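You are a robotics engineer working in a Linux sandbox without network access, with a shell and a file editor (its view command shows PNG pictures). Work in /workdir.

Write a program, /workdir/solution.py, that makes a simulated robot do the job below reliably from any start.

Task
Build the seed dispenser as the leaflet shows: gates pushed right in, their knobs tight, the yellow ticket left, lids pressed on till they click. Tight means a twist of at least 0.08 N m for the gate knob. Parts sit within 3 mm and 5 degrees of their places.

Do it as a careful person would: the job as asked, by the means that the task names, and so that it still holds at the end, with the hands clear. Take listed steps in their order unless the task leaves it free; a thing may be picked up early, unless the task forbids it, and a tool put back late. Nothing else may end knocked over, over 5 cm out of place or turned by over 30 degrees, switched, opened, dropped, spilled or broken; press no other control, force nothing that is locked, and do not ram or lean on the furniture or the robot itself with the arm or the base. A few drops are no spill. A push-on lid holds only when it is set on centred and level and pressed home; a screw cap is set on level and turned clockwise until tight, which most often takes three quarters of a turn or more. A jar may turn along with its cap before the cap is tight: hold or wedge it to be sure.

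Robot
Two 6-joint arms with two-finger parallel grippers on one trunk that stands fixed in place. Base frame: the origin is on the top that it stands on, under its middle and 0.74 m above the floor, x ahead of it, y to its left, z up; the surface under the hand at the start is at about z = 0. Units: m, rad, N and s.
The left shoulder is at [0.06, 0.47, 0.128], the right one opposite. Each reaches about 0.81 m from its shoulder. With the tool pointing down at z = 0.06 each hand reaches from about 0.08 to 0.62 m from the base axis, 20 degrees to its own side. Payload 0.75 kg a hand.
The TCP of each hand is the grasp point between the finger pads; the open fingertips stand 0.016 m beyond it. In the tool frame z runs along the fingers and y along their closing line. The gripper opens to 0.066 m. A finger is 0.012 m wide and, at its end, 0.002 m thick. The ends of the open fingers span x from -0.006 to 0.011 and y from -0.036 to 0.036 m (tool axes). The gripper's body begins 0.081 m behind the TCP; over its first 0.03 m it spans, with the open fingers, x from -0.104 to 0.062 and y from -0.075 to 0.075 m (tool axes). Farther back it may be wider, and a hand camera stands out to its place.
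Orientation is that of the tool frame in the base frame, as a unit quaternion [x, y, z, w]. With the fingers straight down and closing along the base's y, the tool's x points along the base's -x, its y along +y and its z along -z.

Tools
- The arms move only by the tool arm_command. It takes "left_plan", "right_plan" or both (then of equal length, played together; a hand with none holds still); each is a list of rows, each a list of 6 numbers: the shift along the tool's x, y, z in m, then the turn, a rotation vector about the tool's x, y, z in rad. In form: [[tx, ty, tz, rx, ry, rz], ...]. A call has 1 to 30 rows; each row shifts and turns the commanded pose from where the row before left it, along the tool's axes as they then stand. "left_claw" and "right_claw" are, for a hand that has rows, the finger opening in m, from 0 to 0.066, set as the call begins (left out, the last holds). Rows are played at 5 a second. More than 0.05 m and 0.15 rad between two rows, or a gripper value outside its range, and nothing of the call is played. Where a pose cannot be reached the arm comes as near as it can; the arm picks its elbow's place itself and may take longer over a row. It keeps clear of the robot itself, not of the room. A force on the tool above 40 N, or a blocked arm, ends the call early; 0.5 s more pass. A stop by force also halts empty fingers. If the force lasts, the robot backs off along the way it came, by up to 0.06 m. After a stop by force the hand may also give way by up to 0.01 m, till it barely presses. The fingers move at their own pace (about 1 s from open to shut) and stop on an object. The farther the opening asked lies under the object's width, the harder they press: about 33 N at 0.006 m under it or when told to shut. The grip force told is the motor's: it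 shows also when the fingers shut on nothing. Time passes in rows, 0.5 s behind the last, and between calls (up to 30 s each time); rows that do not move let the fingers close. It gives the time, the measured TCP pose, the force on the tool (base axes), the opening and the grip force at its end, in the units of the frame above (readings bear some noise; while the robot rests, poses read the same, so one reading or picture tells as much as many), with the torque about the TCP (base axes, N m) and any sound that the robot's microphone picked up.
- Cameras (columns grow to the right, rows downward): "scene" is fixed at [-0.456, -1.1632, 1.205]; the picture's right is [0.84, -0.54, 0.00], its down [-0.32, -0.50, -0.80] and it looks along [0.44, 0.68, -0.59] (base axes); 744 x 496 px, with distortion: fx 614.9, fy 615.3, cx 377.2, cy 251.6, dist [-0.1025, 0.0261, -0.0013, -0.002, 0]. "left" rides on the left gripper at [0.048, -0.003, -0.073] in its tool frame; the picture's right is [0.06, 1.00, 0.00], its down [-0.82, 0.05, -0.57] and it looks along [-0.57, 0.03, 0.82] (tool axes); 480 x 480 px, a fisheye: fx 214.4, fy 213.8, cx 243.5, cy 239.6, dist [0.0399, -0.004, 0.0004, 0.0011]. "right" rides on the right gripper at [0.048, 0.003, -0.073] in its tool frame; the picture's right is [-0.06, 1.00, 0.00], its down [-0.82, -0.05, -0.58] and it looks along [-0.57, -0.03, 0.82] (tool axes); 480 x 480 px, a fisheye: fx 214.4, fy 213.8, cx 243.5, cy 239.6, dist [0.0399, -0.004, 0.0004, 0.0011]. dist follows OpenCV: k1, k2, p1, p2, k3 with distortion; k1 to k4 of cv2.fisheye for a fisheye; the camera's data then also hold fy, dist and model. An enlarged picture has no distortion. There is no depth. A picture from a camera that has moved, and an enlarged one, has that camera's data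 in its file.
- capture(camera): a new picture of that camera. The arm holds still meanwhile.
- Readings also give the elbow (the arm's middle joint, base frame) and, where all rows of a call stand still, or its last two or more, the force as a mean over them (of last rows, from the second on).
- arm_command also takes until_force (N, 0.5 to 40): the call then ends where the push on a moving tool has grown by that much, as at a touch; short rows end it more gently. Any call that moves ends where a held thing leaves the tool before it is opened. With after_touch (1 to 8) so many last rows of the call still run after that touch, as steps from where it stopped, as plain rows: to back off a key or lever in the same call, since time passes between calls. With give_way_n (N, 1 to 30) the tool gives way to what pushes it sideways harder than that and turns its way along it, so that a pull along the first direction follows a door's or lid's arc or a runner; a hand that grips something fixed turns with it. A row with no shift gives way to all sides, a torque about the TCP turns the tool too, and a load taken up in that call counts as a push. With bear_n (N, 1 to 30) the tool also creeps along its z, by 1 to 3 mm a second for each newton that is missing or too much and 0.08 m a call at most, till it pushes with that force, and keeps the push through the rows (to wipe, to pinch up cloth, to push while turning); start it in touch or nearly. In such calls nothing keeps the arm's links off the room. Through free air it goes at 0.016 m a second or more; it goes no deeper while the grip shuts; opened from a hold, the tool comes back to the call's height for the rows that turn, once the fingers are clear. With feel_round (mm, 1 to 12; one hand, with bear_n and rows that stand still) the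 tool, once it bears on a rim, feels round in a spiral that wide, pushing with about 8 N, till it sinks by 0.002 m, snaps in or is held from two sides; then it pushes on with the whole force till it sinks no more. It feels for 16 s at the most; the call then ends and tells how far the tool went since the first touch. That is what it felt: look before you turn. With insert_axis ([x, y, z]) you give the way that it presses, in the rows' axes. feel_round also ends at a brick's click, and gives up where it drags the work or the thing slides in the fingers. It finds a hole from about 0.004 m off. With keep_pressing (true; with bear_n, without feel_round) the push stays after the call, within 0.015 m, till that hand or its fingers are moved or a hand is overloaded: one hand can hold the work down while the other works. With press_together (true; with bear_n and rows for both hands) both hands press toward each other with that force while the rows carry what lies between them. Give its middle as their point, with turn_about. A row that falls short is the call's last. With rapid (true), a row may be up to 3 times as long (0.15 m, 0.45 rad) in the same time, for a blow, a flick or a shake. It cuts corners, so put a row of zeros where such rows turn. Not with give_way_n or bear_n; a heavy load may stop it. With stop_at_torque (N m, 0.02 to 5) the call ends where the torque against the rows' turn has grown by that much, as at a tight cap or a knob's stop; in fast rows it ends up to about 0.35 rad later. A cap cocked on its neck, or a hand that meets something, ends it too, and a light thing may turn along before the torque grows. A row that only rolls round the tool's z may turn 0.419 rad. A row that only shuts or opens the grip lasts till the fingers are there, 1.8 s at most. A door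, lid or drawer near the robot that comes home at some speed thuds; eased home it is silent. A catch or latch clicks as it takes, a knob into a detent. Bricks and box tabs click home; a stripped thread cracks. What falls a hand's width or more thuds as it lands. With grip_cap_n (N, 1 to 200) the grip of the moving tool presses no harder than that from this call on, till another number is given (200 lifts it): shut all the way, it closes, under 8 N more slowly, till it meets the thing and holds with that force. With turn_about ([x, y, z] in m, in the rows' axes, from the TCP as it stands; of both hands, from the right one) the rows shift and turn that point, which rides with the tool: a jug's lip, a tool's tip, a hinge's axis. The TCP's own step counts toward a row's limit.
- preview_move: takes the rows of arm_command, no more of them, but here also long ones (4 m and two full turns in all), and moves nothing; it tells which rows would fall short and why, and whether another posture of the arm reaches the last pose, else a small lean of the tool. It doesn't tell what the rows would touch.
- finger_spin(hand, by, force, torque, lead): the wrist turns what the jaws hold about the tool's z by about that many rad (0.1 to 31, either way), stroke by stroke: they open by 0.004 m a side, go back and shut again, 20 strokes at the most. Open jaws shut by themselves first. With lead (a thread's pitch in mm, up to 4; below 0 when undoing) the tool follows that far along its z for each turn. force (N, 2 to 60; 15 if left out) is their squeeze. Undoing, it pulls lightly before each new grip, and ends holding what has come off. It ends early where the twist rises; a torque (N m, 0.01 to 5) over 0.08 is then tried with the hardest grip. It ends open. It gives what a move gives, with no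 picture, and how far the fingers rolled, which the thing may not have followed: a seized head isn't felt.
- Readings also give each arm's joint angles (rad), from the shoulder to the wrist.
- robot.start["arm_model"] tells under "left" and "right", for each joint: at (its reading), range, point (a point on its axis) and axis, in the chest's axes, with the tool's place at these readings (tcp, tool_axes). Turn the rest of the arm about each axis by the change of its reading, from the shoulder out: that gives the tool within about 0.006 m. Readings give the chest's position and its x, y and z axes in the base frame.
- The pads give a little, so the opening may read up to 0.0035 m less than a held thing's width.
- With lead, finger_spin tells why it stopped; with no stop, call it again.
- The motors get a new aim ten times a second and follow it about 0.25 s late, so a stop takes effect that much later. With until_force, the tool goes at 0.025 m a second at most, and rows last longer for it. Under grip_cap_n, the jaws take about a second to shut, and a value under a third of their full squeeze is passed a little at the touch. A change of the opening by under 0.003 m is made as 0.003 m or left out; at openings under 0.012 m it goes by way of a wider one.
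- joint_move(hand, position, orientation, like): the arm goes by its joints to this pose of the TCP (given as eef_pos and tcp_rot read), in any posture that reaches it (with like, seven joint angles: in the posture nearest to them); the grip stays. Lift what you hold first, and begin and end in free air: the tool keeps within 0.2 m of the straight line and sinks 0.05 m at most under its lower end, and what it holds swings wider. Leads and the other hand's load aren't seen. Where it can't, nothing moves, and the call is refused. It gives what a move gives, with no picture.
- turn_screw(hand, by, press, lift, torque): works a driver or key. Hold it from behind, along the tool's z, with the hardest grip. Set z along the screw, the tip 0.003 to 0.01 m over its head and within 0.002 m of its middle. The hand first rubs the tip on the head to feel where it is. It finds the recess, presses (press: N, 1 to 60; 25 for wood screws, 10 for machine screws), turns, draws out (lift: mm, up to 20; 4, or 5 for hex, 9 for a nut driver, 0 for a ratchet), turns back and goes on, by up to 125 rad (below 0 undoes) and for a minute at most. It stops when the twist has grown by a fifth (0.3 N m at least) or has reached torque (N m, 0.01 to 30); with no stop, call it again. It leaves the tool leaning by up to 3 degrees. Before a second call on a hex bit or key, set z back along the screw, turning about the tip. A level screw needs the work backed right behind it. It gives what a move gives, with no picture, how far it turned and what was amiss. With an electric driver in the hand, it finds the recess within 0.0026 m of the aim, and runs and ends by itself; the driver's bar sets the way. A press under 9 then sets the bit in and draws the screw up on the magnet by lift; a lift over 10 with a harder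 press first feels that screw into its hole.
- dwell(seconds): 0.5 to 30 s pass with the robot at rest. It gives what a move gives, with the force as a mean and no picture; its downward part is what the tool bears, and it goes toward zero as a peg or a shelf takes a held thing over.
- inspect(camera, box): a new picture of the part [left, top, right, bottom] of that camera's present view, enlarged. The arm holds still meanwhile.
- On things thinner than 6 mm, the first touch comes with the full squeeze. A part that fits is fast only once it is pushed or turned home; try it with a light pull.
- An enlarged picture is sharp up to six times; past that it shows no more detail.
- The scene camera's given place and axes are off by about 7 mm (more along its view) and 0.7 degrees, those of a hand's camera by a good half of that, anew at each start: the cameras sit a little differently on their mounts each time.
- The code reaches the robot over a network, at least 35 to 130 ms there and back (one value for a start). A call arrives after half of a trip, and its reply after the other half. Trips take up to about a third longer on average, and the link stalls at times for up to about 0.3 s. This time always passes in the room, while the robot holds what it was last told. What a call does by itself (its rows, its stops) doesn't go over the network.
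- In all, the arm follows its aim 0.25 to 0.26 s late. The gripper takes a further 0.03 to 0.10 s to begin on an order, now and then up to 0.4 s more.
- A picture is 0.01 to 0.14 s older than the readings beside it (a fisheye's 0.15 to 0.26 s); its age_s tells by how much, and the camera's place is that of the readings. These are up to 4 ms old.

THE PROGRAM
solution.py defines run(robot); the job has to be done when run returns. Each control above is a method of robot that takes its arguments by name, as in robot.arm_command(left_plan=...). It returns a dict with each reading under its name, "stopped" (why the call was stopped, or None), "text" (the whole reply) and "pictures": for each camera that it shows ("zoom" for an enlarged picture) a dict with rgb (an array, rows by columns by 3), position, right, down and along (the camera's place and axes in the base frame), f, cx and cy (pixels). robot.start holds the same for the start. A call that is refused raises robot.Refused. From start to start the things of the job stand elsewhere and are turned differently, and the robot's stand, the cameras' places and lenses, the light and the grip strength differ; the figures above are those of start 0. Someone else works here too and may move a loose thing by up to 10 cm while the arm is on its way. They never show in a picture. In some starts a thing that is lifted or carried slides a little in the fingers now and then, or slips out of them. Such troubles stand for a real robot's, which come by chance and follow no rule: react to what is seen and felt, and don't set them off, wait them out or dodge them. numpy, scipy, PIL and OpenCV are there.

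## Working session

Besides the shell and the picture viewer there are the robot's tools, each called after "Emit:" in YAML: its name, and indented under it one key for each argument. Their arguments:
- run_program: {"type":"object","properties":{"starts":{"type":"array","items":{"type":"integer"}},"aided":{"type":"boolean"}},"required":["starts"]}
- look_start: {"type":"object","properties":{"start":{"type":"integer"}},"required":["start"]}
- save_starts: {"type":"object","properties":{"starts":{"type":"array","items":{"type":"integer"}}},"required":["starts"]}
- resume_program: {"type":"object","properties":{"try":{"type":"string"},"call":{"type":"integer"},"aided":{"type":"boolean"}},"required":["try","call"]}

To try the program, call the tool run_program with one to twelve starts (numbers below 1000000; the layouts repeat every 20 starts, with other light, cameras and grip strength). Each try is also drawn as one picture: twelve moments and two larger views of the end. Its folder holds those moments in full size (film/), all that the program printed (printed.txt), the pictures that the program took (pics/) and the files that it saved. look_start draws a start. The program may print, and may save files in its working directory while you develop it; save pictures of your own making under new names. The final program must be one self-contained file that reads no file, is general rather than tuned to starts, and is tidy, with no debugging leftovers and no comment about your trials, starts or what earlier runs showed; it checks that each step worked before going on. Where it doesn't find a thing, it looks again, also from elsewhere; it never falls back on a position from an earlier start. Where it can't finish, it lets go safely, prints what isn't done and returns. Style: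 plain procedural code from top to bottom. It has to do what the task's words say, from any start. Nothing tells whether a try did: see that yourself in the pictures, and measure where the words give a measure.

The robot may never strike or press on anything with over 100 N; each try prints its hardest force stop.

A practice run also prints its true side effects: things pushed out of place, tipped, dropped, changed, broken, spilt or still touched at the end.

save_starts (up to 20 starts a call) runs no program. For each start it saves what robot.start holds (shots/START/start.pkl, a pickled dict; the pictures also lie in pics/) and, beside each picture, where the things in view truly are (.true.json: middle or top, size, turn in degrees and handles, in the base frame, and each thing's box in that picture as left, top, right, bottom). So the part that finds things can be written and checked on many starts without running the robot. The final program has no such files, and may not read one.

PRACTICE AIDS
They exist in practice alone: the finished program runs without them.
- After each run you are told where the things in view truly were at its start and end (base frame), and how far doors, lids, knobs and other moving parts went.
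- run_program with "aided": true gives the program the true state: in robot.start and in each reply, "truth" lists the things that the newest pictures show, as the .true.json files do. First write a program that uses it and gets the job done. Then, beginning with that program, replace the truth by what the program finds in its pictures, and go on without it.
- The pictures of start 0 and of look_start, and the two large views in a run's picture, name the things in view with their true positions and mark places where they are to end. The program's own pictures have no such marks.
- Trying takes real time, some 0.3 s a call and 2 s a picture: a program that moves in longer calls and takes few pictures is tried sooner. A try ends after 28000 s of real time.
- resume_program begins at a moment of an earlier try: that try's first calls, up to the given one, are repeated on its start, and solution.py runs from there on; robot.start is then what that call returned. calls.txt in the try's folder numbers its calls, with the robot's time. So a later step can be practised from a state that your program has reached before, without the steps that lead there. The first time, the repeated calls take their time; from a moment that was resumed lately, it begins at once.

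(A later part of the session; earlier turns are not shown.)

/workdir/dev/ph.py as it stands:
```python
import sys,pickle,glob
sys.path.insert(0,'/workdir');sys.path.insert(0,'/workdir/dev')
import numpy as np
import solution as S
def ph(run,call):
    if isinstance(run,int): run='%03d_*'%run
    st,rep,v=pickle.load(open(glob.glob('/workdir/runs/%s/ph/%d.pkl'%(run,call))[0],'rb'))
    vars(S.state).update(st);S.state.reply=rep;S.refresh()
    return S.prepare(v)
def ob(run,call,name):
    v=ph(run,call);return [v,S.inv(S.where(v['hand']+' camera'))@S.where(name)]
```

```bash
cd /workdir; cat dev/x1.py; cat dev/lg.sh; cat dev/ov.sh; cat dev/z_dev.py; cat dev/drop.py; cat dev/main.py; grep -n "Trouble\|examine\|DROP\|drop" runs/043_start7/log.txt | head -40
```

```text
import sys;sys.path.insert(0,'/workdir/dev')
from ph import *
from PIL import Image
ims=[]
for a in sys.argv[1:]:
    run,c=a.split(':');v=ph(run,int(c));ims.append((255*(v['rgb']/255)**.8).astype(np.uint8)[::-1,::-1])
while len(ims)%4 and len(ims)>4: ims.append(ims[0]*0)
Image.fromarray(np.vstack([np.hstack(ims[i:i+4]) for i in range(0,len(ims),4)])).save('/tmp/a.png')
#!/bin/bash
# lg.sh RUN FROM TO
grep -v "stops so far" /workdir/runs/$1/log.txt | awk -F'[][ ]' -v a=$2 -v b=$3 '$2>=a && $2<=b' | cut -c1-${4:-200}
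#!/bin/bash
# ov.sh run cols scale n1 n2 ...
r=$(ls -d /workdir/runs/$1*|head -1); c=$2; s=$3; shift 3; rm -f /tmp/a.png
python /workdir/dev/mont.py /tmp/a.png $c $s $(for n in "$@"; do ls $r/ov/$(printf %04d $n)_*; done)
# ================================================================ dev instrumentation
import time, pickle, os, traceback
from PIL import Image
np.set_printoptions(precision=2,suppress=True,linewidth=200)
DEV=SimpleNamespace(calls=0,shots=[],t0=time.time(),cpu0=time.process_time(),moves=[],n=0,verbose=False)
U6=np.array([1e3,1e3,1e3,1/DEG,1/DEG,1/DEG])
class Counted:
    def __init__(s,r): s.r=r; s.start=r.start; s.Refused=r.Refused
    def __getattr__(s,k):
        f=getattr(s.r,k)
        def g(**a):
            DEV.calls+=1; r=f(**a)
            if k!='inspect':
                extra=[l for l in r['text'].split('\n') if not l.startswith(('clock','left_','right_','chest','left joints','right joints','truth'))]
                if extra: log('   >',k,' | '.join(extra)[:400])
            return r
        return g
import builtins
def log(*a):
    with open('log.txt','a') as f: builtins.print('[%d %.0fs]'%(DEV.calls,state.reply['clock'] if hasattr(state,'reply') else 0),*a,file=f)
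def print(*a): log('PRINT',*a);builtins.print('[%d]'%DEV.calls,*a,flush=True)
def show(T): return np.r_[T[:3,3]*1e3,Rotation.from_matrix(T[:3,:3]).as_euler('ZYX',degrees=True)[::-1]]
def draw(view,model,T,label,prior=None):
    im=(255*(view['rgb']/255.)**.75).astype(np.uint8)[::-1,::-1].copy()
    C=where(view['hand']+' camera') if 'eye0' not in view else view['eye0']
    for P,col in ((prior,(0,255,255)),(T,(255,0,0))):
        if P is None: continue
        s=sight(view,model,inv(C)@P)
        for x,y in np.round(479-s['uv']).astype(int)[::1 if P is T else 4]: im[y,x]=col
    cv2.putText(im,label,(3,14),0,.45,(255,0,255),1)
    DEV.n+=1;os.makedirs('ov',exist_ok=True);Image.fromarray(im).save('ov/%04d_%d.jpg'%(DEV.n,DEV.calls),quality=92)
_accept=accept
def accept(view,name,found,floor,centre):
    d=untwist(inv(where(name))@found['pose']);sd=np.sqrt(np.diag(relative(name,view['hand']+' camera')[1]))
    log('  accept #%d'%DEV.n,view['hand'][0],name,'m=%.2f n=%d'%(found['match'],found['count']),'d',(d*U6).round(1),'sd',(sd*U6).round(1))
    _accept(view,name,found,floor,centre)
_sense=sense
def sense(view,names,*a,**k):
    DEV.last=None;m=_sense(view,names,*a,**k)
    if not m: log('  NO MATCH #%d'%DEV.n,view['hand'][0],names[:2],DEV.last)
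    return m
_fit_in=fit_in
def fit_in(view,model,T,cov,blockers,start=None):
    f=_fit_in(view,model,T,cov,blockers,start)
    DEV.last=(round(f['match'],2),f['count'])
    if not getattr(DEV,'quiet',0) and start is not T: draw(view,model,f['pose'],'%d %s m=%.2f n=%d'%(DEV.n+1,view['hand'],f['match'],f['count']),T)
    return f
_guesses=guesses
def guesses(view,model,*a):
    DEV.quiet=1;r=_guesses(view,model,*a);DEV.quiet=0
    log('  guesses',['%.2f@%d,%d,%d'%(f['match'],*show(f['pose'])[[0,1,5]]) for f in r])
    if r: draw(view,model,r[0]['pose'],'%d sweep %.2f'%(DEV.n+1,r[0]['match']))
    return r
_send=send
def send(hand,path,*a,**k):
    q0=state.q[hand];_send(hand,path,*a,**k)
    if DEV.verbose and hand=='left' and DEV.verbose[0] in state.parent:
        s=DEV.verbose
        if state.parent[s[0]]==hand and not getattr(DEV,'screw',0): o=offset_from(*s);log('    mv go %.1f aside %s turn %s F %s M %s e %s op %.1f'%(o[0]*1e3,(o[1]*1e3).round(1),(o[2]/DEG).round(1),state.reply[hand+'_force'],state.reply[hand+'_moment'],((state.aim[hand]-state.q[hand])/DEG).round(1),opening_of(hand)*1e3))
    DEV.moves.append((DEV.calls,hand,q0,state.q[hand],state.aim[hand],state.reply[hand+'_force'],state.reply[hand+'_moment']))
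def report():
    for n in state.slot:
        if n=='probe': continue
        v=state.value[n];sd=np.sqrt(np.diag(state.cov)[state.slot[n]])
        if v.ndim==1: print('  ',n.ljust(14),v/DEG,sd/DEG)
        else: print('  ',n.ljust(14),str(state.parent[n]).ljust(9),show(v).round(1),(sd*U6).round(1))
def checkpoint(tag):
    os.makedirs('ck',exist_ok=True)
    pickle.dump({k:v for k,v in vars(state).items() if k!='robot'},open('ck/%d.pkl'%DEV.calls,'wb'))
    log('CHECKPOINT',tag,'call',DEV.calls,'real %.0f cpu %.0f'%(time.time()-DEV.t0,time.process_time()-DEV.cpu0))
def restore(robot,path):
    vars(state).update(pickle.load(open(path,'rb')));state.robot=robot
    for k,v in dict(way={h:np.zeros(6) for h in HANDS},droop={h:np.zeros(6) for h in HANDS},furniture=[(POLE,np.eye(4))],astray=set(),unsure=set(),clicked=False,grip={},doubts=[],keep_out=[],tickets={1:'ticket 1',-1:'ticket 2'}).items(): vars(state).setdefault(k,v)
    state.furniture=[(POLE,np.eye(4))]+[(ARM_FOOT,pose(*SHOULDER[h][:2])) for h in HANDS]+[(LEAFLET_STAND,U) for m,U in state.furniture[1:] if m['high'][0]>.25]
    if not state.mounted: state.mounted={('foot',0):'foot'}
    for (k,s),n in state.mounted.items():
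        if k in('bracket','spout'): state.value[n]=seat_for(k,s).pose
    for h in HANDS:
        for n in held_in(h): loosen(n,spread(1.5,1.5))
    DEV.calls=int(os.path.basename(path)[:-4]);note(robot.start)
def finish():
    pickle.dump(DEV.moves,open('moves.pkl','wb'));print('END mounted',len(state.mounted)-1,'real %.0f cpu %.0f'%(time.time()-DEV.t0,time.process_time()-DEV.cpu0))
def wrap(fname,before=None,after=None):
    f=globals()[fname]
    def g(*a,**k):
        if before: before(*a,**k)
        r=f(*a,**k)
        if after: after(r,*a,**k)
        return r
    globals()[fname]=g
def gdesc(g):
    T=g.tool@inv(PINCH);return 'grip %s yaw %d tilt %d'%((T[:3,3]*1e3).round(),round(np.degrees(np.arctan2(T[1,1],T[0,1]))-90+180)%360-180,round(np.degrees(np.arccos(-T[2,2]))))
def osum(name,seat):
    o=offset_from(name,seat);return 'go %.1f aside %s turn %s'%(o[0]*1e3,(o[1]*1e3).round(1),(o[2]/DEG).round(1))
wrap('grasp',lambda h,n,g,t:log('GRASP',h,n,gdesc(g),show(where(n)).round()),lambda r,h,n,g,t:log('  opening %.1f'%(opening_of(h)*1e3),'grip',state.reply[h+'_gripper_force']))
wrap('check_held',None,lambda r,h,n:log('  in hand',show(PINCH@state.value[n]@state.grip[h].tool@inv(PINCH)).round(1)))
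wrap('make_room',lambda n,g:log('MAKE ROOM',n))
wrap("take_by_edge",lambda n:log("BY EDGE",n),lambda r,n:log("BY EDGE",r))
wrap('put_down',lambda h,n,T:log('PUT',h,n,show(T).round()))
def _inst(h,n,s): DEV.verbose=(n,s);checkpoint('holding '+n)
wrap('install',_inst)
wrap('look_at_joint',None,lambda r,n,s:log('  LOOK',n,r,osum(n,s)))
wrap('has_entered',None,lambda r,n,s,*a:log('ENTER',n,r,osum(n,s)) if is_near(n,s) else 0)
wrap('mount',lambda s:log('STEP',s.kind,s.side),lambda r,s:checkpoint('done %s %d'%(s.kind,s.side)))
wrap('survey',None,lambda r:(log('TICKETS',state.tickets),checkpoint('survey')))
wrap('sits_right',None,lambda r,n,s,*a:log('  SITS',n,r,a,'proud %.1f'%(1e3*((carry(inv(short_of(s,0))@where(n),corners_of(MODELS[kind_of(n)]))-corners_of(MODELS[kind_of(n)]))@s.out).max()),osum(n,s)))
def _scr(*a): DEV.screw=1
def _scr2(*a): DEV.screw=0
wrap('screw_on',_scr,_scr2)
wrap('roll',None,lambda r,h,a,s,**k:log('    roll %.2f'%a,r,osum(*DEV.verbose),'Mz',state.reply[h+'_moment'][2]) if a>0 else 0)
def _ph(v,*a,**k):
    DEV.view=v
    os.makedirs('ph',exist_ok=True)
    pickle.dump(({k:v for k,v in vars(state).items() if k not in('robot','reply')},{k:x for k,x in state.reply.items() if k!='pictures'},{k:x for k,x in v.items() if k not in('tone',)}),open('ph/%d.pkl'%DEV.calls,'wb'))
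wrap('photograph',None,_ph)
def _bel(n,p,v,c):
    if n in state.things and state.parent.get(n)==p and p is not None and getattr(DEV,'tog',0): log('  SHIFTED',n,(untwist(inv(state.value[n])@v)*U6).round(1))
wrap('believe',_bel)
def _t1(*a): DEV.tog=1
def _t0(*a): DEV.tog=0
wrap('sense_together',_t1,_t0)
wrap('recover',lambda *a:(log('RECOVER',{h:(held_in(h),opening_of(h)) for h in HANDS},state.astray),checkpoint('trouble')))
wrap('search',None,lambda r,n,a,*k:log('SEARCH',n,show(a)[[0,1,5]].round(),'left',r))
def _sf(r,v,n,a,reach,lean):
    m=body_of(with_contents(n))
    log('STRAY #%d'%(DEV.n+1),n,show(a)[[0,1,5]].round(),reach,['%.2f/%.2f %s %s'%(f['match'],f['merit'],(carry(f['pose'],middle_of(m))*1e3).round(),show(f['pose'])[3:].round()) for f in r[:3]])
    if r: draw(dict(v,eye0=v['eye']),m,r[0]['pose'],'%d stray %.2f'%(DEV.n+1,r[0]['merit']))
wrap('examine',None,lambda r,*a:log('EXAMINE',r))
wrap('stray_fits',None,_sf)
wrap('support_for',None,lambda r,v,n,T:log('  support',n,'%.0f'%r))
wrap('push_gate',lambda s:(log('PUSH GATE',s.side),setattr(DEV,'verbose',False)))
wrap('find_again',lambda n:log('FIND AGAIN',n,show(where(n)).round()),lambda r,n:(log('FOUND',n,show(where(n)).round()),checkpoint('found '+n)))
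wrap('plan_moves',None,lambda r,n,*a:log('  PLAN',n,'%.1f'%r.cost,*((r.hand,gdesc(r.grip) if hasattr(r.grip,'tilt') else 'held',r.last) if r.cost<np.inf else ()),'cpu %.0f'%(time.process_time()-DEV.cpu0)))
_run,_start_beliefs,_survey=run,start_beliefs,survey
def steps(robot,ck,last=99):
    robot=Counted(robot)
    globals()['LEAFLET']=LEAFLET[:last] if isinstance(last,int) else last
    if ck:
        globals()['start_beliefs']=lambda r:restore(r,ck)
        globals()['survey']=lambda:recover() if getattr(DEV,'rec',0) else None
    try: _run(robot)
    except Exception as e: log(traceback.format_exc());print('ENDED BY',repr(e))
    finish()

DEV.dropped=set();DEV.armed=None;DEV.rng=None
def rng():
    if DEV.rng is None: DEV.rng=np.random.default_rng(int(abs(where('foot')[0,3])*1e6))
    return DEV.rng
def _arm(r,hand,name,*a):
    DEV.armed=None
    if name not in DEV.dropped and rng().random()<DROP.get(kind_of(name),0): DEV.armed=(hand,name)
wrap('take',None,_arm)
_send1=send
def send(hand,path,step=0.025,rest=0,claw=None):
    if DEV.armed and DEV.armed[0]==hand and step==0.035:
        name=DEV.armed[1];DEV.armed=None
        k=int(rng().integers(3,8))
        if len(path)>k+1 and state.parent[name]==hand:
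            DEV.dropped.add(name)
            _send1(hand,path[:k],step);_send1(hand,path[k:k+2],step,2,min(.066,opening_of(hand)+.01))
            log('DROPPED',name,'from',show(where(name)).round(),'opening',opening_of(hand))
            glide(hand,backed(where(hand),.03));set_claw(hand,0.0)
            raise Trouble('forced drop of '+name)
    return _send1(hand,path,step,rest,claw)
NAMES={'foot':'dispenser foot','bracket':'bin bracket','pan':'spill pan','grid':'spill grid','panel':'side panel','spout':'spout housing','gate':'slide gate','hopper':'seed hopper','pane':'hopper pane','ticket':'ticket'}
def truth_of(n):
    t=state.robot.capture(camera='scene').get('truth',[]);c=carry(where(n),middle_of(MODELS[kind_of(n)]))
    return c,sorted([x for x in t if 'centre' in x and x['name'].endswith(NAMES.get(kind_of(n),'?'))],key=lambda x:np.linalg.norm(np.array(x['centre'])-c))
def _truth(r,n):
    c,t=truth_of(n)
    log('TRUTH',n,(c*1e3).round(),'tilt %d'%np.degrees(np.arccos(where(n)[2,2].clip(-1,1))),'yaw %d'%(yaw_of(where(n))-90),[{k:v for k,v in x.items() if k in('centre','yaw','tilt')} for x in t[:1]])
wrap('find_again',None,_truth)
def _pull(r,h,n,s):
    d=rng().uniform(0,.008);log('PULL %.1f'%(d*1e3));glide(h,pose(-d)@where(h),.003,rest=1);relax(h);state.value[s.holder]=pose(-d/2)@state.value[s.holder]
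wrap('screw_on',None,_pull)
def _gt(s):
    g=state.mounted['gate',s.side];a,b=truth_of(g)[1],truth_of(s.holder)[1]
    if a and b: log('GATE TRUTH out %.1f'%(1e3*(np.subtract(b[0]['centre'],a[0]['centre'])@where(s.holder)[:3,0])-22))
_pg=push_gate
def push_gate(s):
    if s.side==1 and ('lid',1) not in state.mounted: return
    _gt(s);_pg(s);_gt(s)
DROP=dict(panel=1.0)
def run(robot): steps(robot,None,3)
96:[81 100s] DROPPED panel 1 from [463. 364. 149.  -1.  -0.  -3.] opening 0.0213
100:[84 103s] PRINT Trouble: forced drop of panel 1.
157:[108 171s] PRINT Trouble: no hand can take the panel.
209:[128 242s] PRINT Trouble: no hand can take the panel.
261:[148 314s] PRINT Trouble: no hand can take the panel.
317:[168 385s] PRINT Trouble: no hand can take the panel.
399:[198 498s] PRINT Trouble: no hand can take the panel.
428:[210 536s] PRINT Trouble: no hand can take the panel.
457:[222 573s] PRINT Trouble: no hand can take the panel.
486:[235 610s] PRINT Trouble: no hand can take the panel.
```

```bash
cd /workdir; cat src/i_plan.py
```

```text
# ---------------------------------------------------------------- the leaflet, and how to hold each part

# The steps in their order: the kind of part and its side (1 left, -1 right, 0 middle).
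LEAFLET = [("panel", -1), ("panel", 1), ("pan", 0), ("grid", 0), ("bracket", 0)] + \
          [(kind, side) for kind in ("spout", "gate", "knob", "hopper", "pane", "ticket", "lid") for side in (-1, 1)]

# For each kind: what takes it, its place in that (mm), how deep it goes in (mm) and how hard it is pressed home (N).
SEATS = {"panel": ("foot", (0, 84, 12), 24, 9), "pan": ("foot", (0, 0, 12), 5, 2), "grid": ("pan", (0, 0, 4), 14, 2),
         "bracket": ("foot", (0, 0, 99), 25, 10), "spout": ("bracket", (0, 45, -6), 36, 7),
         "gate": ("spout", (-27, 0, 39.8), 60, 0), "knob": ("gate", (-36, 0, 17.8), 9.2, 0),
         "hopper": ("spout", (0, 0, 49), 15, 8), "pane": ("hopper", (-22, 0, 43.5), 71.5, 0),
         "ticket": ("hopper", (-42.6, 0, 92), 12, 2), "lid": ("hopper", (0, 0, 108.5), 6.5, 0)}

APPROACHES = {"pan": 135, "grid": 135, "lid": 35}

# The steps by which a tip enters a mouth: how far before it, and how much too high (mm).
# The gate comes in high and is then laid on the shelf in front of its slot.
STRAIGHT_IN = [(6, 0), (4, 0), (2, 0), (0, 0), (-2, 0), (-4, 0)]
ENTRIES = {"gate": [(5, 3), (1, 3), (-3, 3), (-5, 1.5), (-6, 0), (-7, -0.7), (-10, -0.5), (-13, -0.3), (-16, 0)],
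           "knob": [(6, 0), (4, 0), (2, 0), (0, 0), (-1.2, 0), (-3.5, 0)]}

# Where the pads may pinch each kind (x, y, z in mm), the hand's yaw there, the width held and the opening before.
GRIPS = {"panel": [(0, 0, 98, 0, 12, 30)],
         "pan": [(-48.9, 0, 12.5, -90, 2.2, 18), (48.9, 0, 12.5, -90, 2.2, 18)],
         "grid": [(0, 0, 8, 0, 46.4, 58), (-18, 0, 8, 0, 46.4, 58)],
         "bracket": [(0, 0, 23, 0, 52.6, 66)],
         "spout": [(0, 0, 59, 0, 49, 66), (0, 0, 59, -90, 49, 66)],
         "gate": [(-36, 0, 11, 0, 15.7, 30)],
         "knob": [(-4, 0, 11, 0, 25, 42)],
         "hopper": [(0, 0, 103, 0, 58, 66), (36.5, 0, 105, -90, 3, 20), (8, -27.5, 105, 0, 3, 20), (8, 27.5, 105, 0, 3, 20)],
         "pane": [(0, 2, 57, -90, 3, 13)],
         "ticket": [(0, 4, 38, -90, 3, 16)],
         "lid": [(0, 0, 17, 0, 6.9, 24)]}
# More places for the pads, on parts that have toppled: with the fingers closing across the part, and along its height.
SPARE_GRIPS = {"spout": [(0, 0, 42.5, 0, 56, 66), (0, 0, 18, 0, 36, 54), (0, 0, 18, -90, 36, 54)]
               + [(s * x, s * y, 57, yaw, 4, 20) for s in SIDES for x, y, yaw in ((0, 22.5, 0), (22.5, 0, -90))],
               "hopper": [(12, 0, 75, 0, 58, 66), (0, 0, 8, 0, 40, 58), (0, 0, 8, -90, 40, 58), (-42.6, 0, 96, 0, 50, 64)]
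               + [(s * x, s * y, 7, yaw, 3, 18) for s in SIDES for x, y, yaw in ((0, 18.5, 0), (18.5, 0, -90))],
               "panel": [(x, 0, z, 0, 12, 25) for x, z in ((0, 104), (18, 104), (38, 56), (38, 80), (36, 103))],
               "knob": [(0, 0, 9.5, 0, 25, 42)]}
LENGTHWISE_GRIPS = {"spout": [(s * x, s * y, 50, 0, 28, 44) for s in SIDES for x, y in ((0, 24.5), (24.5, 0))],
                    "hopper": [(-44.5, 0, 96.2, 0, 15.5, 30)], "knob": [(0, 0, 9.5, 0, 19, 36)]}
# The flat parts are passed from hand to hand, and the giver holds them low on one side.
GIVING_GRIPS = {"pane": [(0, -19, 38, 90, 3, 16)], "ticket": [(0, -16, 22, 90, 3, 16)]}
SAME_WHEN_TURNED = {"panel": 180, "pan": 180, "grid": 180, "pane": 180, "lid": 180, "knob": 30}


def seat_for(kind, side):
    holder, (x, y, z), depth, force = SEATS[kind]
    return SimpleNamespace(kind=kind, side=side, holder=state.mounted.get((holder, side)) or state.mounted[holder, 0],
                           pose=pose(x * MM, side * y * MM, z * MM), depth=depth * MM, force=force,
                           drop=0.0175 if kind == "pane" else 0.0, approach=APPROACHES.get(kind, depth + 20) * MM,
                           steps=np.array(ENTRIES.get(kind, STRAIGHT_IN)) * MM, out=np.array([-1, 0, 0] if kind == "gate" else [0, 0, 1]))


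def short_of(seat, distance):
    """A part's pose when it still has that far to go into its seat."""
    return where(seat.holder) @ pose(*seat.out * distance) @ seat.pose


def tool_for(name, seat, distance):
    return short_of(seat, distance) @ inv(state.value[name])


def offset_from(name, seat):
    """How far a part is from its seat: the distance still to go, the shift aside, and the turn."""
    d = untwist(inv(short_of(seat, 0)) @ where(name))
    return d[:3] @ seat.out, d[:3] - (d[:3] @ seat.out) * seat.out, d[3:]


def has_entered(name, seat, spare=0.0):
    to_go, aside, tilt = offset_from(name, seat)
    return -0.01 < to_go < seat.depth + seat.steps[-2, 0] - 0.0002 + spare \
        and np.linalg.norm(aside) < 0.006 and np.linalg.norm(tilt[:2]) < 5.5 * DEG


def is_fast(name, seat):
    """Whether a part may have caught in its seat, so that it mustn't be pulled at."""
    return has_entered(name, seat) and (seat.kind == "knob" or state.clicked)


def is_near(name, seat):
    to_go, aside, _ = offset_from(name, seat)
    return -0.01 < to_go < seat.approach - 0.005 and np.linalg.norm(aside) < 0.02


def grips_at(places, tilts, flips=(0, 180), roll=0):
    """Ways to hold a part, each with the tool's pose in the part's frame."""
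    return [SimpleNamespace(tool=pose(x * MM, y * MM, (z + (0 if roll else 2.2 * np.sin(2 * abs(tilt) * DEG))) * MM, roll=roll)
                            @ pointing(0, 0, 0, yaw + flip, tilt) @ PINCH,
                            width=width * MM, opening=opening * MM, tilt=tilt, cost=rank / 4 + roll / 60)
            for rank, (x, y, z, yaw, width, opening) in enumerate(places) for flip in flips for tilt in tilts]


@cache
def all_grips(kind):
    """The ways to hold a kind of part from any side, in which only the pads touch it."""
    part, tilts = as_obstacles([(MODELS[kind], np.eye(4))]), range(-180, 180, 10)
    grips = grips_at(GRIPS[kind] + SPARE_GRIPS.get(kind, []), tilts) + grips_at(LENGTHWISE_GRIPS.get(kind, []), tilts, roll=90)
    return [grip for grip in grips
            if all(clearance(hand_bodies(grip.tool, opening), part, 0.002, False) > 0 for opening in (grip.opening, grip.width + 0.002))]


def hold_on(name):
    """The grip in which a part now truly lies."""
    return SimpleNamespace(tool=inv(state.value[name]), opening=state.grip[state.parent[name]].opening, cost=0)


def turns_of(kind):
    """The turns that leave a kind of part just as it was."""
    flips = [np.eye(4)] + [pose(0, 0, 0.112, roll=180)] * (kind == "panel")
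    return [flip @ pose(yaw=yaw) for flip in flips for yaw in range(0, 360, SAME_WHEN_TURNED.get(kind, 360))]


def awkward(q):
    """How near postures come to a stretched arm, a straight wrist or a joint's end."""
    return 12 * (1.0 - q[..., 2]).clip(0) ** 2 + 6 * (0.7 - q[..., 4]).clip(0) ** 2 + 20 * (q[..., 4] - 1.9).clip(0) ** 2 \
        + 0.1 * q[..., 5] ** 2 + 6 * (np.abs(q[..., 5]) - 2.4).clip(0) ** 2


def strain(hand, poses, opening, obstacles, margin=0.007):
    """How hard it is for the empty hand to work at some tool poses; infinite where it can't."""
    worst = 0.0
    for T in poses:
        q = joints_to(hand, T)
        if q is None or is_folded(hand, q):
            return np.inf
        bodies = hand_bodies(T, opening)
        fingers, rest = clearance(bodies[:2], obstacles), clearance(bodies[2:] + link_bodies(hand, q), obstacles)
        if fingers < min(0.001, margin) or rest < margin:
            return np.inf
        worst = max(worst, awkward(q) + 100 * (0.02 - rest) + 300 * max(0, 0.004 - fingers))
    return worst


def strain_at(hand, T, grip, obstacles, margin=0.007):
    """The strain of taking or leaving a part that lies at T."""
    tool = T @ grip.tool
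    poses = [tool, backed(tool, 0.06), raised(tool, 0.04), backed(tool, 0.025)]
    return leaning(tool) + (strain(hand, poses, grip.opening, obstacles, margin) if leaning(tool) < np.inf else 0)


def strain_in(seat, tool, opening, obstacles, margin):
    """The strain of putting a part into its seat with the tool at this pose in the part's frame."""
    poses = [short_of(seat, distance) @ tool for distance in (seat.drop, seat.depth, seat.approach)]
    return strain("left", poses + [backed(poses[0], 0.04)], opening, obstacles, margin)


def mounting_grips(kind, seat, but):
    """The grips with which the left hand can put a part into its seat, each with its cost."""
    obstacles = obstacles_for("left", but, other_arm=False)
    grips = grips_at(GRIPS[kind], (0,), (0,)) if kind == "knob" else grips_at(GRIPS[kind], range(0, 51, 10))
    costs = [(grip.cost + (grip.tilt / 32) ** 2 + strain_in(seat, grip.tool, grip.opening, obstacles, 0.002), grip) for grip in grips]
    return [(cost, grip) for cost, grip in costs if cost < np.inf]


def can_mount(name, seat):
    """Whether a part can still go into its seat as it now lies in the left hand."""
    hold = hold_on(name)
    return strain_in(seat, hold.tool, hold.opening, obstacles_for("left", other_arm=False), -0.002) < np.inf


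def grip_in_seat(name, seat):
    """The grip with which the left hand can take hold again of a part that it has left at its seat, or None."""
    obstacles = obstacles_for("left", [name], other_arm=False)
    costs = [(cost + strain("left", [backed(where(name) @ grip.tool, d) for d in (0, 0.06)], grip.opening, obstacles, -0.001), grip)
             for cost, grip in mounting_grips(kind_of(name), seat, [name])]
    return min([(np.inf, None)] + costs, key=lambda c: c[0])[1]


def staging_places(name, obstacles):
    """Poses on the table, between the arms, in which a part might be set down, each with its cost."""
    rests, spots = resting_poses(kind_of(name)), []
    middle = np.array([0.27, 0.03]) if where(name)[1, 3] < 0.2 else np.array([0.3, 0.3])
    for spot in sorted(product(np.arange(0.12, 0.52, 0.02), np.arange(-0.2, 0.5, 0.02)), key=lambda s: np.linalg.norm(s - middle)):
        if len(spots) < 18 and all(np.hypot(*np.subtract(spot, other)) > 0.05 for other in spots):
            if clearance([(MODELS[kind_of(name)], pose(*spot) @ rests[0])], obstacles, floor=False) > 0.015:
                spots.append(spot)
    return [(3 * np.linalg.norm(spot - middle) + (0 if stands(rest) else 3), pose(*spot, 0, yaw) @ rest)
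            for spot in spots for rest in rests for yaw in range(0, 360, 30)
            if not (stands(rest) and kind_of(name) in GIVING_GRIPS)]


def leaning(tools):
    """The cost of working with the tool off the vertical, the more so with its motor underneath."""
    lean = np.degrees(np.arccos(-tools[..., 2, 2].clip(-1, 1)))
    return np.where(lean < 72, (lean / 40) ** 2 + tools[..., 2, 0].clip(0), np.inf)


def shortest_way(cost, finish, stay):
    """The cheapest chain of holds and places, where cost[hold, place] is that of taking or leaving the part there,
    finish that of ending in a hold and stay that of using a place. It starts at place 0, or else in hold 0."""
    onward = finish
    for moves in range(3):
        from_place = (cost + onward[:, None]).min(0)
        onward = np.minimum(finish, (cost + (from_place + stay)).min(1))
    from_place = (cost + onward[:, None]).min(0)
    chain = [((cost[:, 0] + onward).argmin(), 0)] if from_place[0] < np.inf else []
    hold = chain[0][0] if chain else 0
    while onward[hold] < finish[hold]:
        place = (cost[hold] + from_place + stay).argmin()
        chain.append((hold, place))
        hold = (cost[:, place] + onward).argmin()
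        chain.append((hold, place))
    return chain, sum(cost[link] for link in chain) + sum(stay[place] for _, place in chain if place) / 2 + finish[hold]


def plan_moves(name, goals, per_move, ignoring=()):
    """Plans how to get a part into one of the holds that will do (cost, hand, grip), setting it down and taking it
    anew where needed. Tells the first step. Steps are judged by reach alone until they turn up in the best plan."""
    kind, carrier = kind_of(name), state.parent[name]
    obstacles = obstacles_for("left", [name, *ignoring], other_arm=False)
    present = hold_on(name) if carrier in HANDS else None
    holds = [(np.inf, carrier, present)] + goals + [(np.inf, hand, grip) for hand in HANDS for grip in all_grips(kind)]
    stay, places = map(np.array, zip((np.inf, where(name)), *staging_places(name, obstacles)))
    cost = np.full((len(holds), len(places)), np.inf, np.float32)
    for row, (_, hand, grip) in zip(cost, holds):
        for turned in turns_of(kind) if grip else ():
            tools = places @ (turned @ grip.tool)
            row[:] = np.fmin(row, awkward(postures(hand, tools)) + leaning(tools) + grip.cost + 0.8)
    cost[:, 0] = np.inf if present else cost[:, 0]
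    finish, chosen = np.array([final for final, _, _ in holds], np.float32), {}
    for attempt in range(2500):
        chain, total = shortest_way(cost, finish, (stay + per_move).astype(np.float32))
        if total == np.inf:
            break
        if all(link in chosen for link in chain):
            return SimpleNamespace(cost=total, name=name, hand=holds[chain[0][0]][1], grip=holds[chain[0][0]][2],
                                   pose=chosen[chain[0]], last=len(chain) == 1)
        for hold, place in set(chain) - set(chosen):
            _, hand, grip = holds[hold]
            cost[hold, place], chosen[hold, place] = min(
                ((strain_at(hand, places[place] @ turned, grip, obstacles) + grip.cost, places[place] @ turned)
                 for turned in turns_of(kind)), key=lambda option: option[0])
            if place and clearance([(MODELS[kind], places[place])], obstacles, floor=False) < 0.012:
                stay[place] = np.inf
    return SimpleNamespace(cost=np.inf)


@cache
def meeting_places():
    """Poses between the arms in which a part may be held out, and their costs. It is best held upright."""
    turns = np.array(list(product(range(-180, 180, 30), range(-90, 91, 30), range(-90, 91, 15))))
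    spots = np.array([pose(*spot) for spot in product((0.27, 0.22), (0.06, 0.0, -0.06), (0.18, 0.24))])
    places = spots[:, None] @ np.array([pose(0, 0, 0, *angles) for angles in turns])
    return places.reshape(-1, 4, 4), np.tile((np.abs(turns) - 15).clip(0).sum(1) / 25, len(spots))


def best_meeting(name, giver, hold, offers):
    """Where a hand that holds a part should hold it out, and by which of some grips (each with a cost) the other takes it."""
    taker, (places, extra), choices = other_hand(giver), meeting_places(), []
    giving = extra + awkward(postures(giver, places @ hold.tool))
    in_place = as_obstacles(hand_bodies(hold.tool, hold.opening))
    for (cost, grip), turned in product(offers, turns_of(kind_of(name))):
        if clearance(hand_bodies(turned @ grip.tool, grip.opening), in_place, floor=False) > 0.001:
            least = giving + cost + awkward(postures(taker, places @ turned @ grip.tool))
            choices += [(least[k], cost + extra[k], places[k], grip, turned) for k in np.argsort(least)[:20] if least[k] < np.inf]
    best, room = SimpleNamespace(cost=np.inf), thing_bodies([name]) + state.furniture
    for least, cost, T, grip, turned in sorted(choices, key=lambda choice: choice[0]):
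        tool = T @ hold.tool
        cost += strain(giver, [tool, backed(tool, 0.05)], hold.opening, as_obstacles(room)) if least < best.cost else np.inf
        if cost < best.cost:
            obstacles = as_obstacles(room + hand_bodies(tool, hold.opening) + link_bodies(giver, joints_to(giver, tool)))
            cost += strain(taker, [backed(T @ turned @ grip.tool, d) for d in (0, 0.06)], grip.opening, obstacles)
            best = SimpleNamespace(cost=cost, tool=tool, grip=grip, turned=turned) if cost < best.cost else best
    return best


def giving_grips(name, mounting):
    """The grips with which the right hand can pass a flat part on to be mounted, each with its cost."""
    grips = grips_at(GIVING_GRIPS[kind_of(name)], range(30, 101, 10), (0,))
    costs = [(abs(60 - grip.tilt) / 10 + best_meeting(name, "right", grip, mounting).cost, grip) for grip in grips]
    return [(cost, grip) for cost, grip in costs if cost < np.inf]
```

```bash
cd /workdir; dev/lg.sh 043_start7 80 130 260 | grep -v "support\|accept" | head -70; ls runs/043_start7/ph | sort -n | tr '\n' ' '
```

```text
[80 98s]     mv go 139.9 aside [ 13.5 379.4   0. ] turn [-0.8 -1.3 -0.5] F [-3.2, 1.4, -3.2] M [-0.04, -0.12, -0.05] e [-0.1 -0.2 -0.8 -0.1 -0.  -0. ] op 11.2
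[81 98s]    > arm_command heard: thud
[81 100s]     mv go 136.3 aside [ 32.3 337.7   0. ] turn [-0.8 -0.5 -0.8] F [-4.2, 1.6, -2.3] M [-0.08, -0.13, -0.01] e [-0.2 -0.1 -1.   0.2  0.1  0.1] op 21.3
[81 100s] DROPPED panel 1 from [463. 364. 149.  -1.  -0.  -3.] opening 0.0213
[82 101s]     mv go 164.4 aside [ 24.  339.1   0. ] turn [-0.9 -0.4 -0.4] F [1.0, -0.4, -2.8] M [0.01, -0.12, 0.02] e [ 0.3 -1.6 -0.5 -0.1 -0.   0. ] op 21.3
[83 102s]     mv go 165.5 aside [ 23.9 338.7   0. ] turn [-0.8 -0.5 -0.5] F [2.6, -1.4, -1.1] M [-0.02, -0.02, 0.02] e [ 0.1 -1.5 -0.4 -0.  -0.1  0. ] op 0.0
[84 103s]     mv go 165.7 aside [ 23.9 338.7   0. ] turn [-0.8 -0.6 -0.5] F [2.8, 0.0, -0.7] M [-0.02, -0.01, -0.04] e [ 0.1 -1.5 -0.4 -0.  -0.1  0. ] op 0.0
[84 103s] PRINT Trouble: forced drop of panel 1.
[84 103s] RECOVER {'left': (['panel 1'], 0.0), 'right': ([], 0.0661)} set()
[84 103s] CHECKPOINT trouble call 84 real 208 cpu 12
[85 104s]     mv go 166.0 aside [ 25.3 338.3   0. ] turn [-0.9 -0.8 -0.6] F [0.8, 0.1, 0.3] M [0.01, 0.12, -0.02] e [-0.  -0.6 -0.5 -0.1 -0.2  0.1] op 0.0
[86 105s]     mv go 166.3 aside [ 25.9 338.2   0. ] turn [-0.9 -0.9 -0.6] F [0.2, -0.4, 1.4] M [0.1, 0.12, 0.01] e [-0.  -0.6 -0.5 -0.1 -0.1  0.1] op 0.0
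[91 110s] FIND AGAIN panel 1 [457. 365.   0.   0.   0.  -3.]
[93 113s]   NO MATCH #73 l ['rack', 'ticket 1'] (np.float64(0.28), 346)
[93 113s]   NO MATCH #76 l ['hopper 1'] (np.float64(0.29), 1056)
[93 113s] STRAY #77 panel 1 [457. 365.  -3.] 0.12 ['0.35/0.29 [488. 380.  29.] [85.  6. 87.]', '0.35/0.26 [450. 408.  50.] [  1.  -4. 178.]', '0.34/0.26 [480. 404.  50.] [-3. -3. -6.]']
[95 117s] STRAY #79 panel 1 [488. 380.  -3.] 0.04 ['0.35/0.31 [500. 373.  45.] [-50.  88. -54.]', '0.33/0.30 [499. 373.  46.] [ 64. -88. 113.]', '0.33/0.29 [498. 384.  15.] [ 91. -15.  87.]']
[97 126s] STRAY #83 panel 1 [488. 380.  -3.] 0.04 ['0.38/0.18 [498. 372.  41.] [-113.  -19.  -93.]', '0.26/0.16 [488. 390.  51.] [ -58.  -33. -103.]', '0.34/0.15 [498. 372.  42.] [ 66. -21. -92.]']
[97 126s] EXAMINE False
[99 137s] STRAY #85 panel 1 [450. 408.  -3.] 0.04 ['0.51/0.41 [487. 398.  39.] [110.  59. -76.]', '0.38/0.36 [486. 382.  31.] [89.  1. 87.]', '0.39/0.36 [487. 382.  28.] [ 93.  -0. -93.]']
[101 147s] STRAY #89 panel 1 [450. 408.  -3.] 0.04 ['0.44/0.41 [485. 386.  35.] [ 67.  -1. 177.]', '0.25/0.22 [492. 399.  35.] [-65. -18. -93.]', '0.26/0.20 [493. 397.  29.] [67. 14. 89.]']
[101 147s] EXAMINE False
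[103 157s]   NO MATCH #92 l ['rack', 'ticket 1'] (0.0, 0)
[103 157s]   NO MATCH #94 l ['hopper 2'] (0.0, 0)
[103 157s]   NO MATCH #95 l ['hopper 1'] (0.0, 0)
[103 157s] STRAY #96 panel 1 [457. 365.  -3.] 0.12 ['0.32/0.29 [412. 304.  33.] [86. -4. 93.]', '0.32/0.29 [412. 304.  33.] [ 94.   4. -87.]', '0.32/0.24 [493. 372.  25.] [87.  2. -3.]']
[105 161s] STRAY #100 panel 1 [412. 304.  -3.] 0.04 ['0.34/0.34 [401. 301.  44.] [ 80. -13.  98.]', '0.34/0.34 [407. 296.  34.] [ 98.  10. -84.]', '0.34/0.34 [403. 299.  40.] [-81.  12. -83.]']
[107 171s] STRAY #104 panel 1 [412. 304.  -3.] 0.04 ['0.51/0.51 [415. 280.   8.] [85.  1. 89.]', '0.49/0.49 [399. 279.  18.] [81. -0. 90.]', '0.49/0.49 [399. 279.  19.] [-81.   0. -90.]']
[107 171s] EXAMINE True
[107 171s] FOUND panel 1 [470. 279.  14.  96.  -1. -91.]
[107 171s] CHECKPOINT found panel 1 call 107 real 368 cpu 52
[108 171s]    > capture taken
[108 171s] TRUTH panel 1 [414. 280.   8.] tilt 96 yaw -181 [{'centre': [0.492, 0.374, 0.062], 'yaw': -93.0, 'tilt': 0}]
[108 171s] STEP panel -1
[108 171s]   PLAN panel 1 inf cpu 53
[108 171s] BY EDGE panel 1
[108 171s] BY EDGE False
[108 171s] MAKE ROOM panel 1
[108 171s]   PLAN panel 1 inf cpu 59
[108 171s]   PLAN panel 1 inf cpu 60
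[108 171s]   PLAN panel 1 inf cpu 60
[108 171s]   PLAN panel 1 inf cpu 61
[108 171s] PRINT Trouble: no hand can take the panel.
[108 171s] RECOVER {'left': ([], 0.0661), 'right': ([], 0.0661)} {'panel 1'}
[108 171s] CHECKPOINT trouble call 108 real 385 cpu 61
[113 192s] FIND AGAIN panel 1 [470. 279.  14.  96.  -1. -91.]
[115 196s]   NO MATCH #108 l ['rack', 'ticket 1'] (0.0, 0)
[115 196s]   NO MATCH #110 l ['hopper 2'] (0.0, 0)
[115 196s]   NO MATCH #111 l ['hopper 1'] (0.0, 0)
[115 196s] STRAY #112 panel 1 [414. 280. -91.] 0.12 ['0.30/0.30 [507. 158.  55.] [ 3.  2. 87.]', '0.30/0.30 [507. 158.  55.] [ -3.  -2. -93.]', '0.27/0.27 [494. 177.  74.] [-0. -4. 92.]']
[117 200s] STRAY #116 panel 1 [507. 158. -91.] 0.04 ['0.31/0.30 [533. 119.  23.] [ 97.  -3. -93.]', '0.31/0.30 [533. 119.  23.] [83.  3. 87.]', '0.32/0.29 [533. 120.  22.] [-97.   6.  86.]']
[119 210s] STRAY #118 panel 1 [507. 158. -91.] 0.04 ['0.37/0.35 [492. 132.  45.] [105. -84. -17.]', '0.38/0.35 [492. 133.  45.] [-98. -84.   5.]', '0.38/0.34 [492. 133.  44.] [-95.  84. 173.]']
[119 210s] EXAMINE False
[121 220s] STRAY #120 panel 1 [533. 291. -91.] 0.04 ['0.23/0.23 [519. 328.  71.] [173. -45. -14.]', '0.23/0.23 [519. 328.  71.] [-173.   45.  166.]', '0.23/0.23 [499. 266.  66.] [-166.  -16.  -91.]']
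[121 220s] EXAMINE False
[123 228s]   NO MATCH #123 l ['rack', 'ticket 1'] (np.float64(0.05), 248)
[123 228s]   NO MATCH #125 l ['hopper 2'] (np.float64(0.2), 1688)
[123 228s]   NO MATCH #126 l ['hopper 1'] (np.float64(0.17), 993)
[123 228s] STRAY #127 panel 1 [414. 280. -91.] 0.12 ['0.44/0.44 [427. 285.   8.] [ 89.  -1. -91.]', '0.44/0.44 [427. 285.   8.] [91.  1. 89.]', '0.37/0.37 [403. 284.   6.] [ 92.  -0. -90.]']
[125 232s] STRAY #132 panel 1 [427. 285. -91.] 0.04 ['0.38/0.36 [411. 298.  35.] [86. -5. 92.]', '0.37/0.36 [411. 298.  35.] [ 94.   4. -88.]', '0.35/0.35 [411. 298.  33.] [-82.   5. -87.]']
[127 242s] STRAY #136 panel 1 [427. 285. -91.] 0.04 ['0.61/0.55 [416. 281.   5.] [83.  1. 88.]', '0.64/0.54 [417. 281.   7.] [ 95.  -0. -91.]', '0.54/0.54 [399. 279.  19.] [-82.   0. -90.]']
[127 242s] EXAMINE True
[127 242s] FOUND panel 1 [476. 280.   9.  94.  -0. -91.]
[127 242s] CHECKPOINT found panel 1 call 127 real 504 cpu 92
[128 242s]    > capture taken
[128 242s] TRUTH panel 1 [420. 281.   5.] tilt 94 yaw -180 [{'centre': [0.492, 0.374, 0.062], 'yaw': -93.0, 'tilt': 0}]
[128 242s] STEP panel -1
[128 242s]   PLAN panel 1 inf cpu 93
[128 242s] BY EDGE panel 1
[128 242s] BY EDGE False
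5.pkl 8.pkl 15.pkl 18.pkl 22.pkl 23.pkl 25.pkl 26.pkl 28.pkl 29.pkl 31.pkl 32.pkl 34.pkl 35.pkl 37.pkl 38.pkl 39.pkl 42.pkl 44.pkl 46.pkl 47.pkl 48.pkl 50.pkl 51.pkl 52.pkl 54.pkl 55.pkl 57.pkl 58.pkl 59.pkl 61.pkl 62.pkl 63.pkl 64.pkl 66.pkl 69.pkl 71.pkl 79.pkl 93.pkl 95.pkl 97.pkl 99.pkl 101.pkl 103.pkl 105.pkl 107.pkl 115.pkl 117.pkl 119.pkl 121.pkl 123.pkl 125.pkl 127.pkl 135.pkl 137.pkl 139.pkl 141.pkl 143.pkl 145.pkl 147.pkl 155.pkl 157.pkl 159.pkl 161.pkl 163.pkl 165.pkl 167.pkl 175.pkl 177.pkl 179.pkl 181.pkl 183.pkl 185.pkl 187.pkl 189.pkl 191.pkl 193.pkl 195.pkl 197.pkl 205.pkl 207.pkl 209.pkl 217.pkl 219.pkl 221.pkl 230.pkl 232.pkl 234.pkl 
```

```bash
cd /workdir; python dev/x1.py 043_start7:93 043_start7:103 043_start7:105 043_start7:107 043_start7:115 043_start7:123 043_start7:117 043_start7:119
```

```text
(no output)
```

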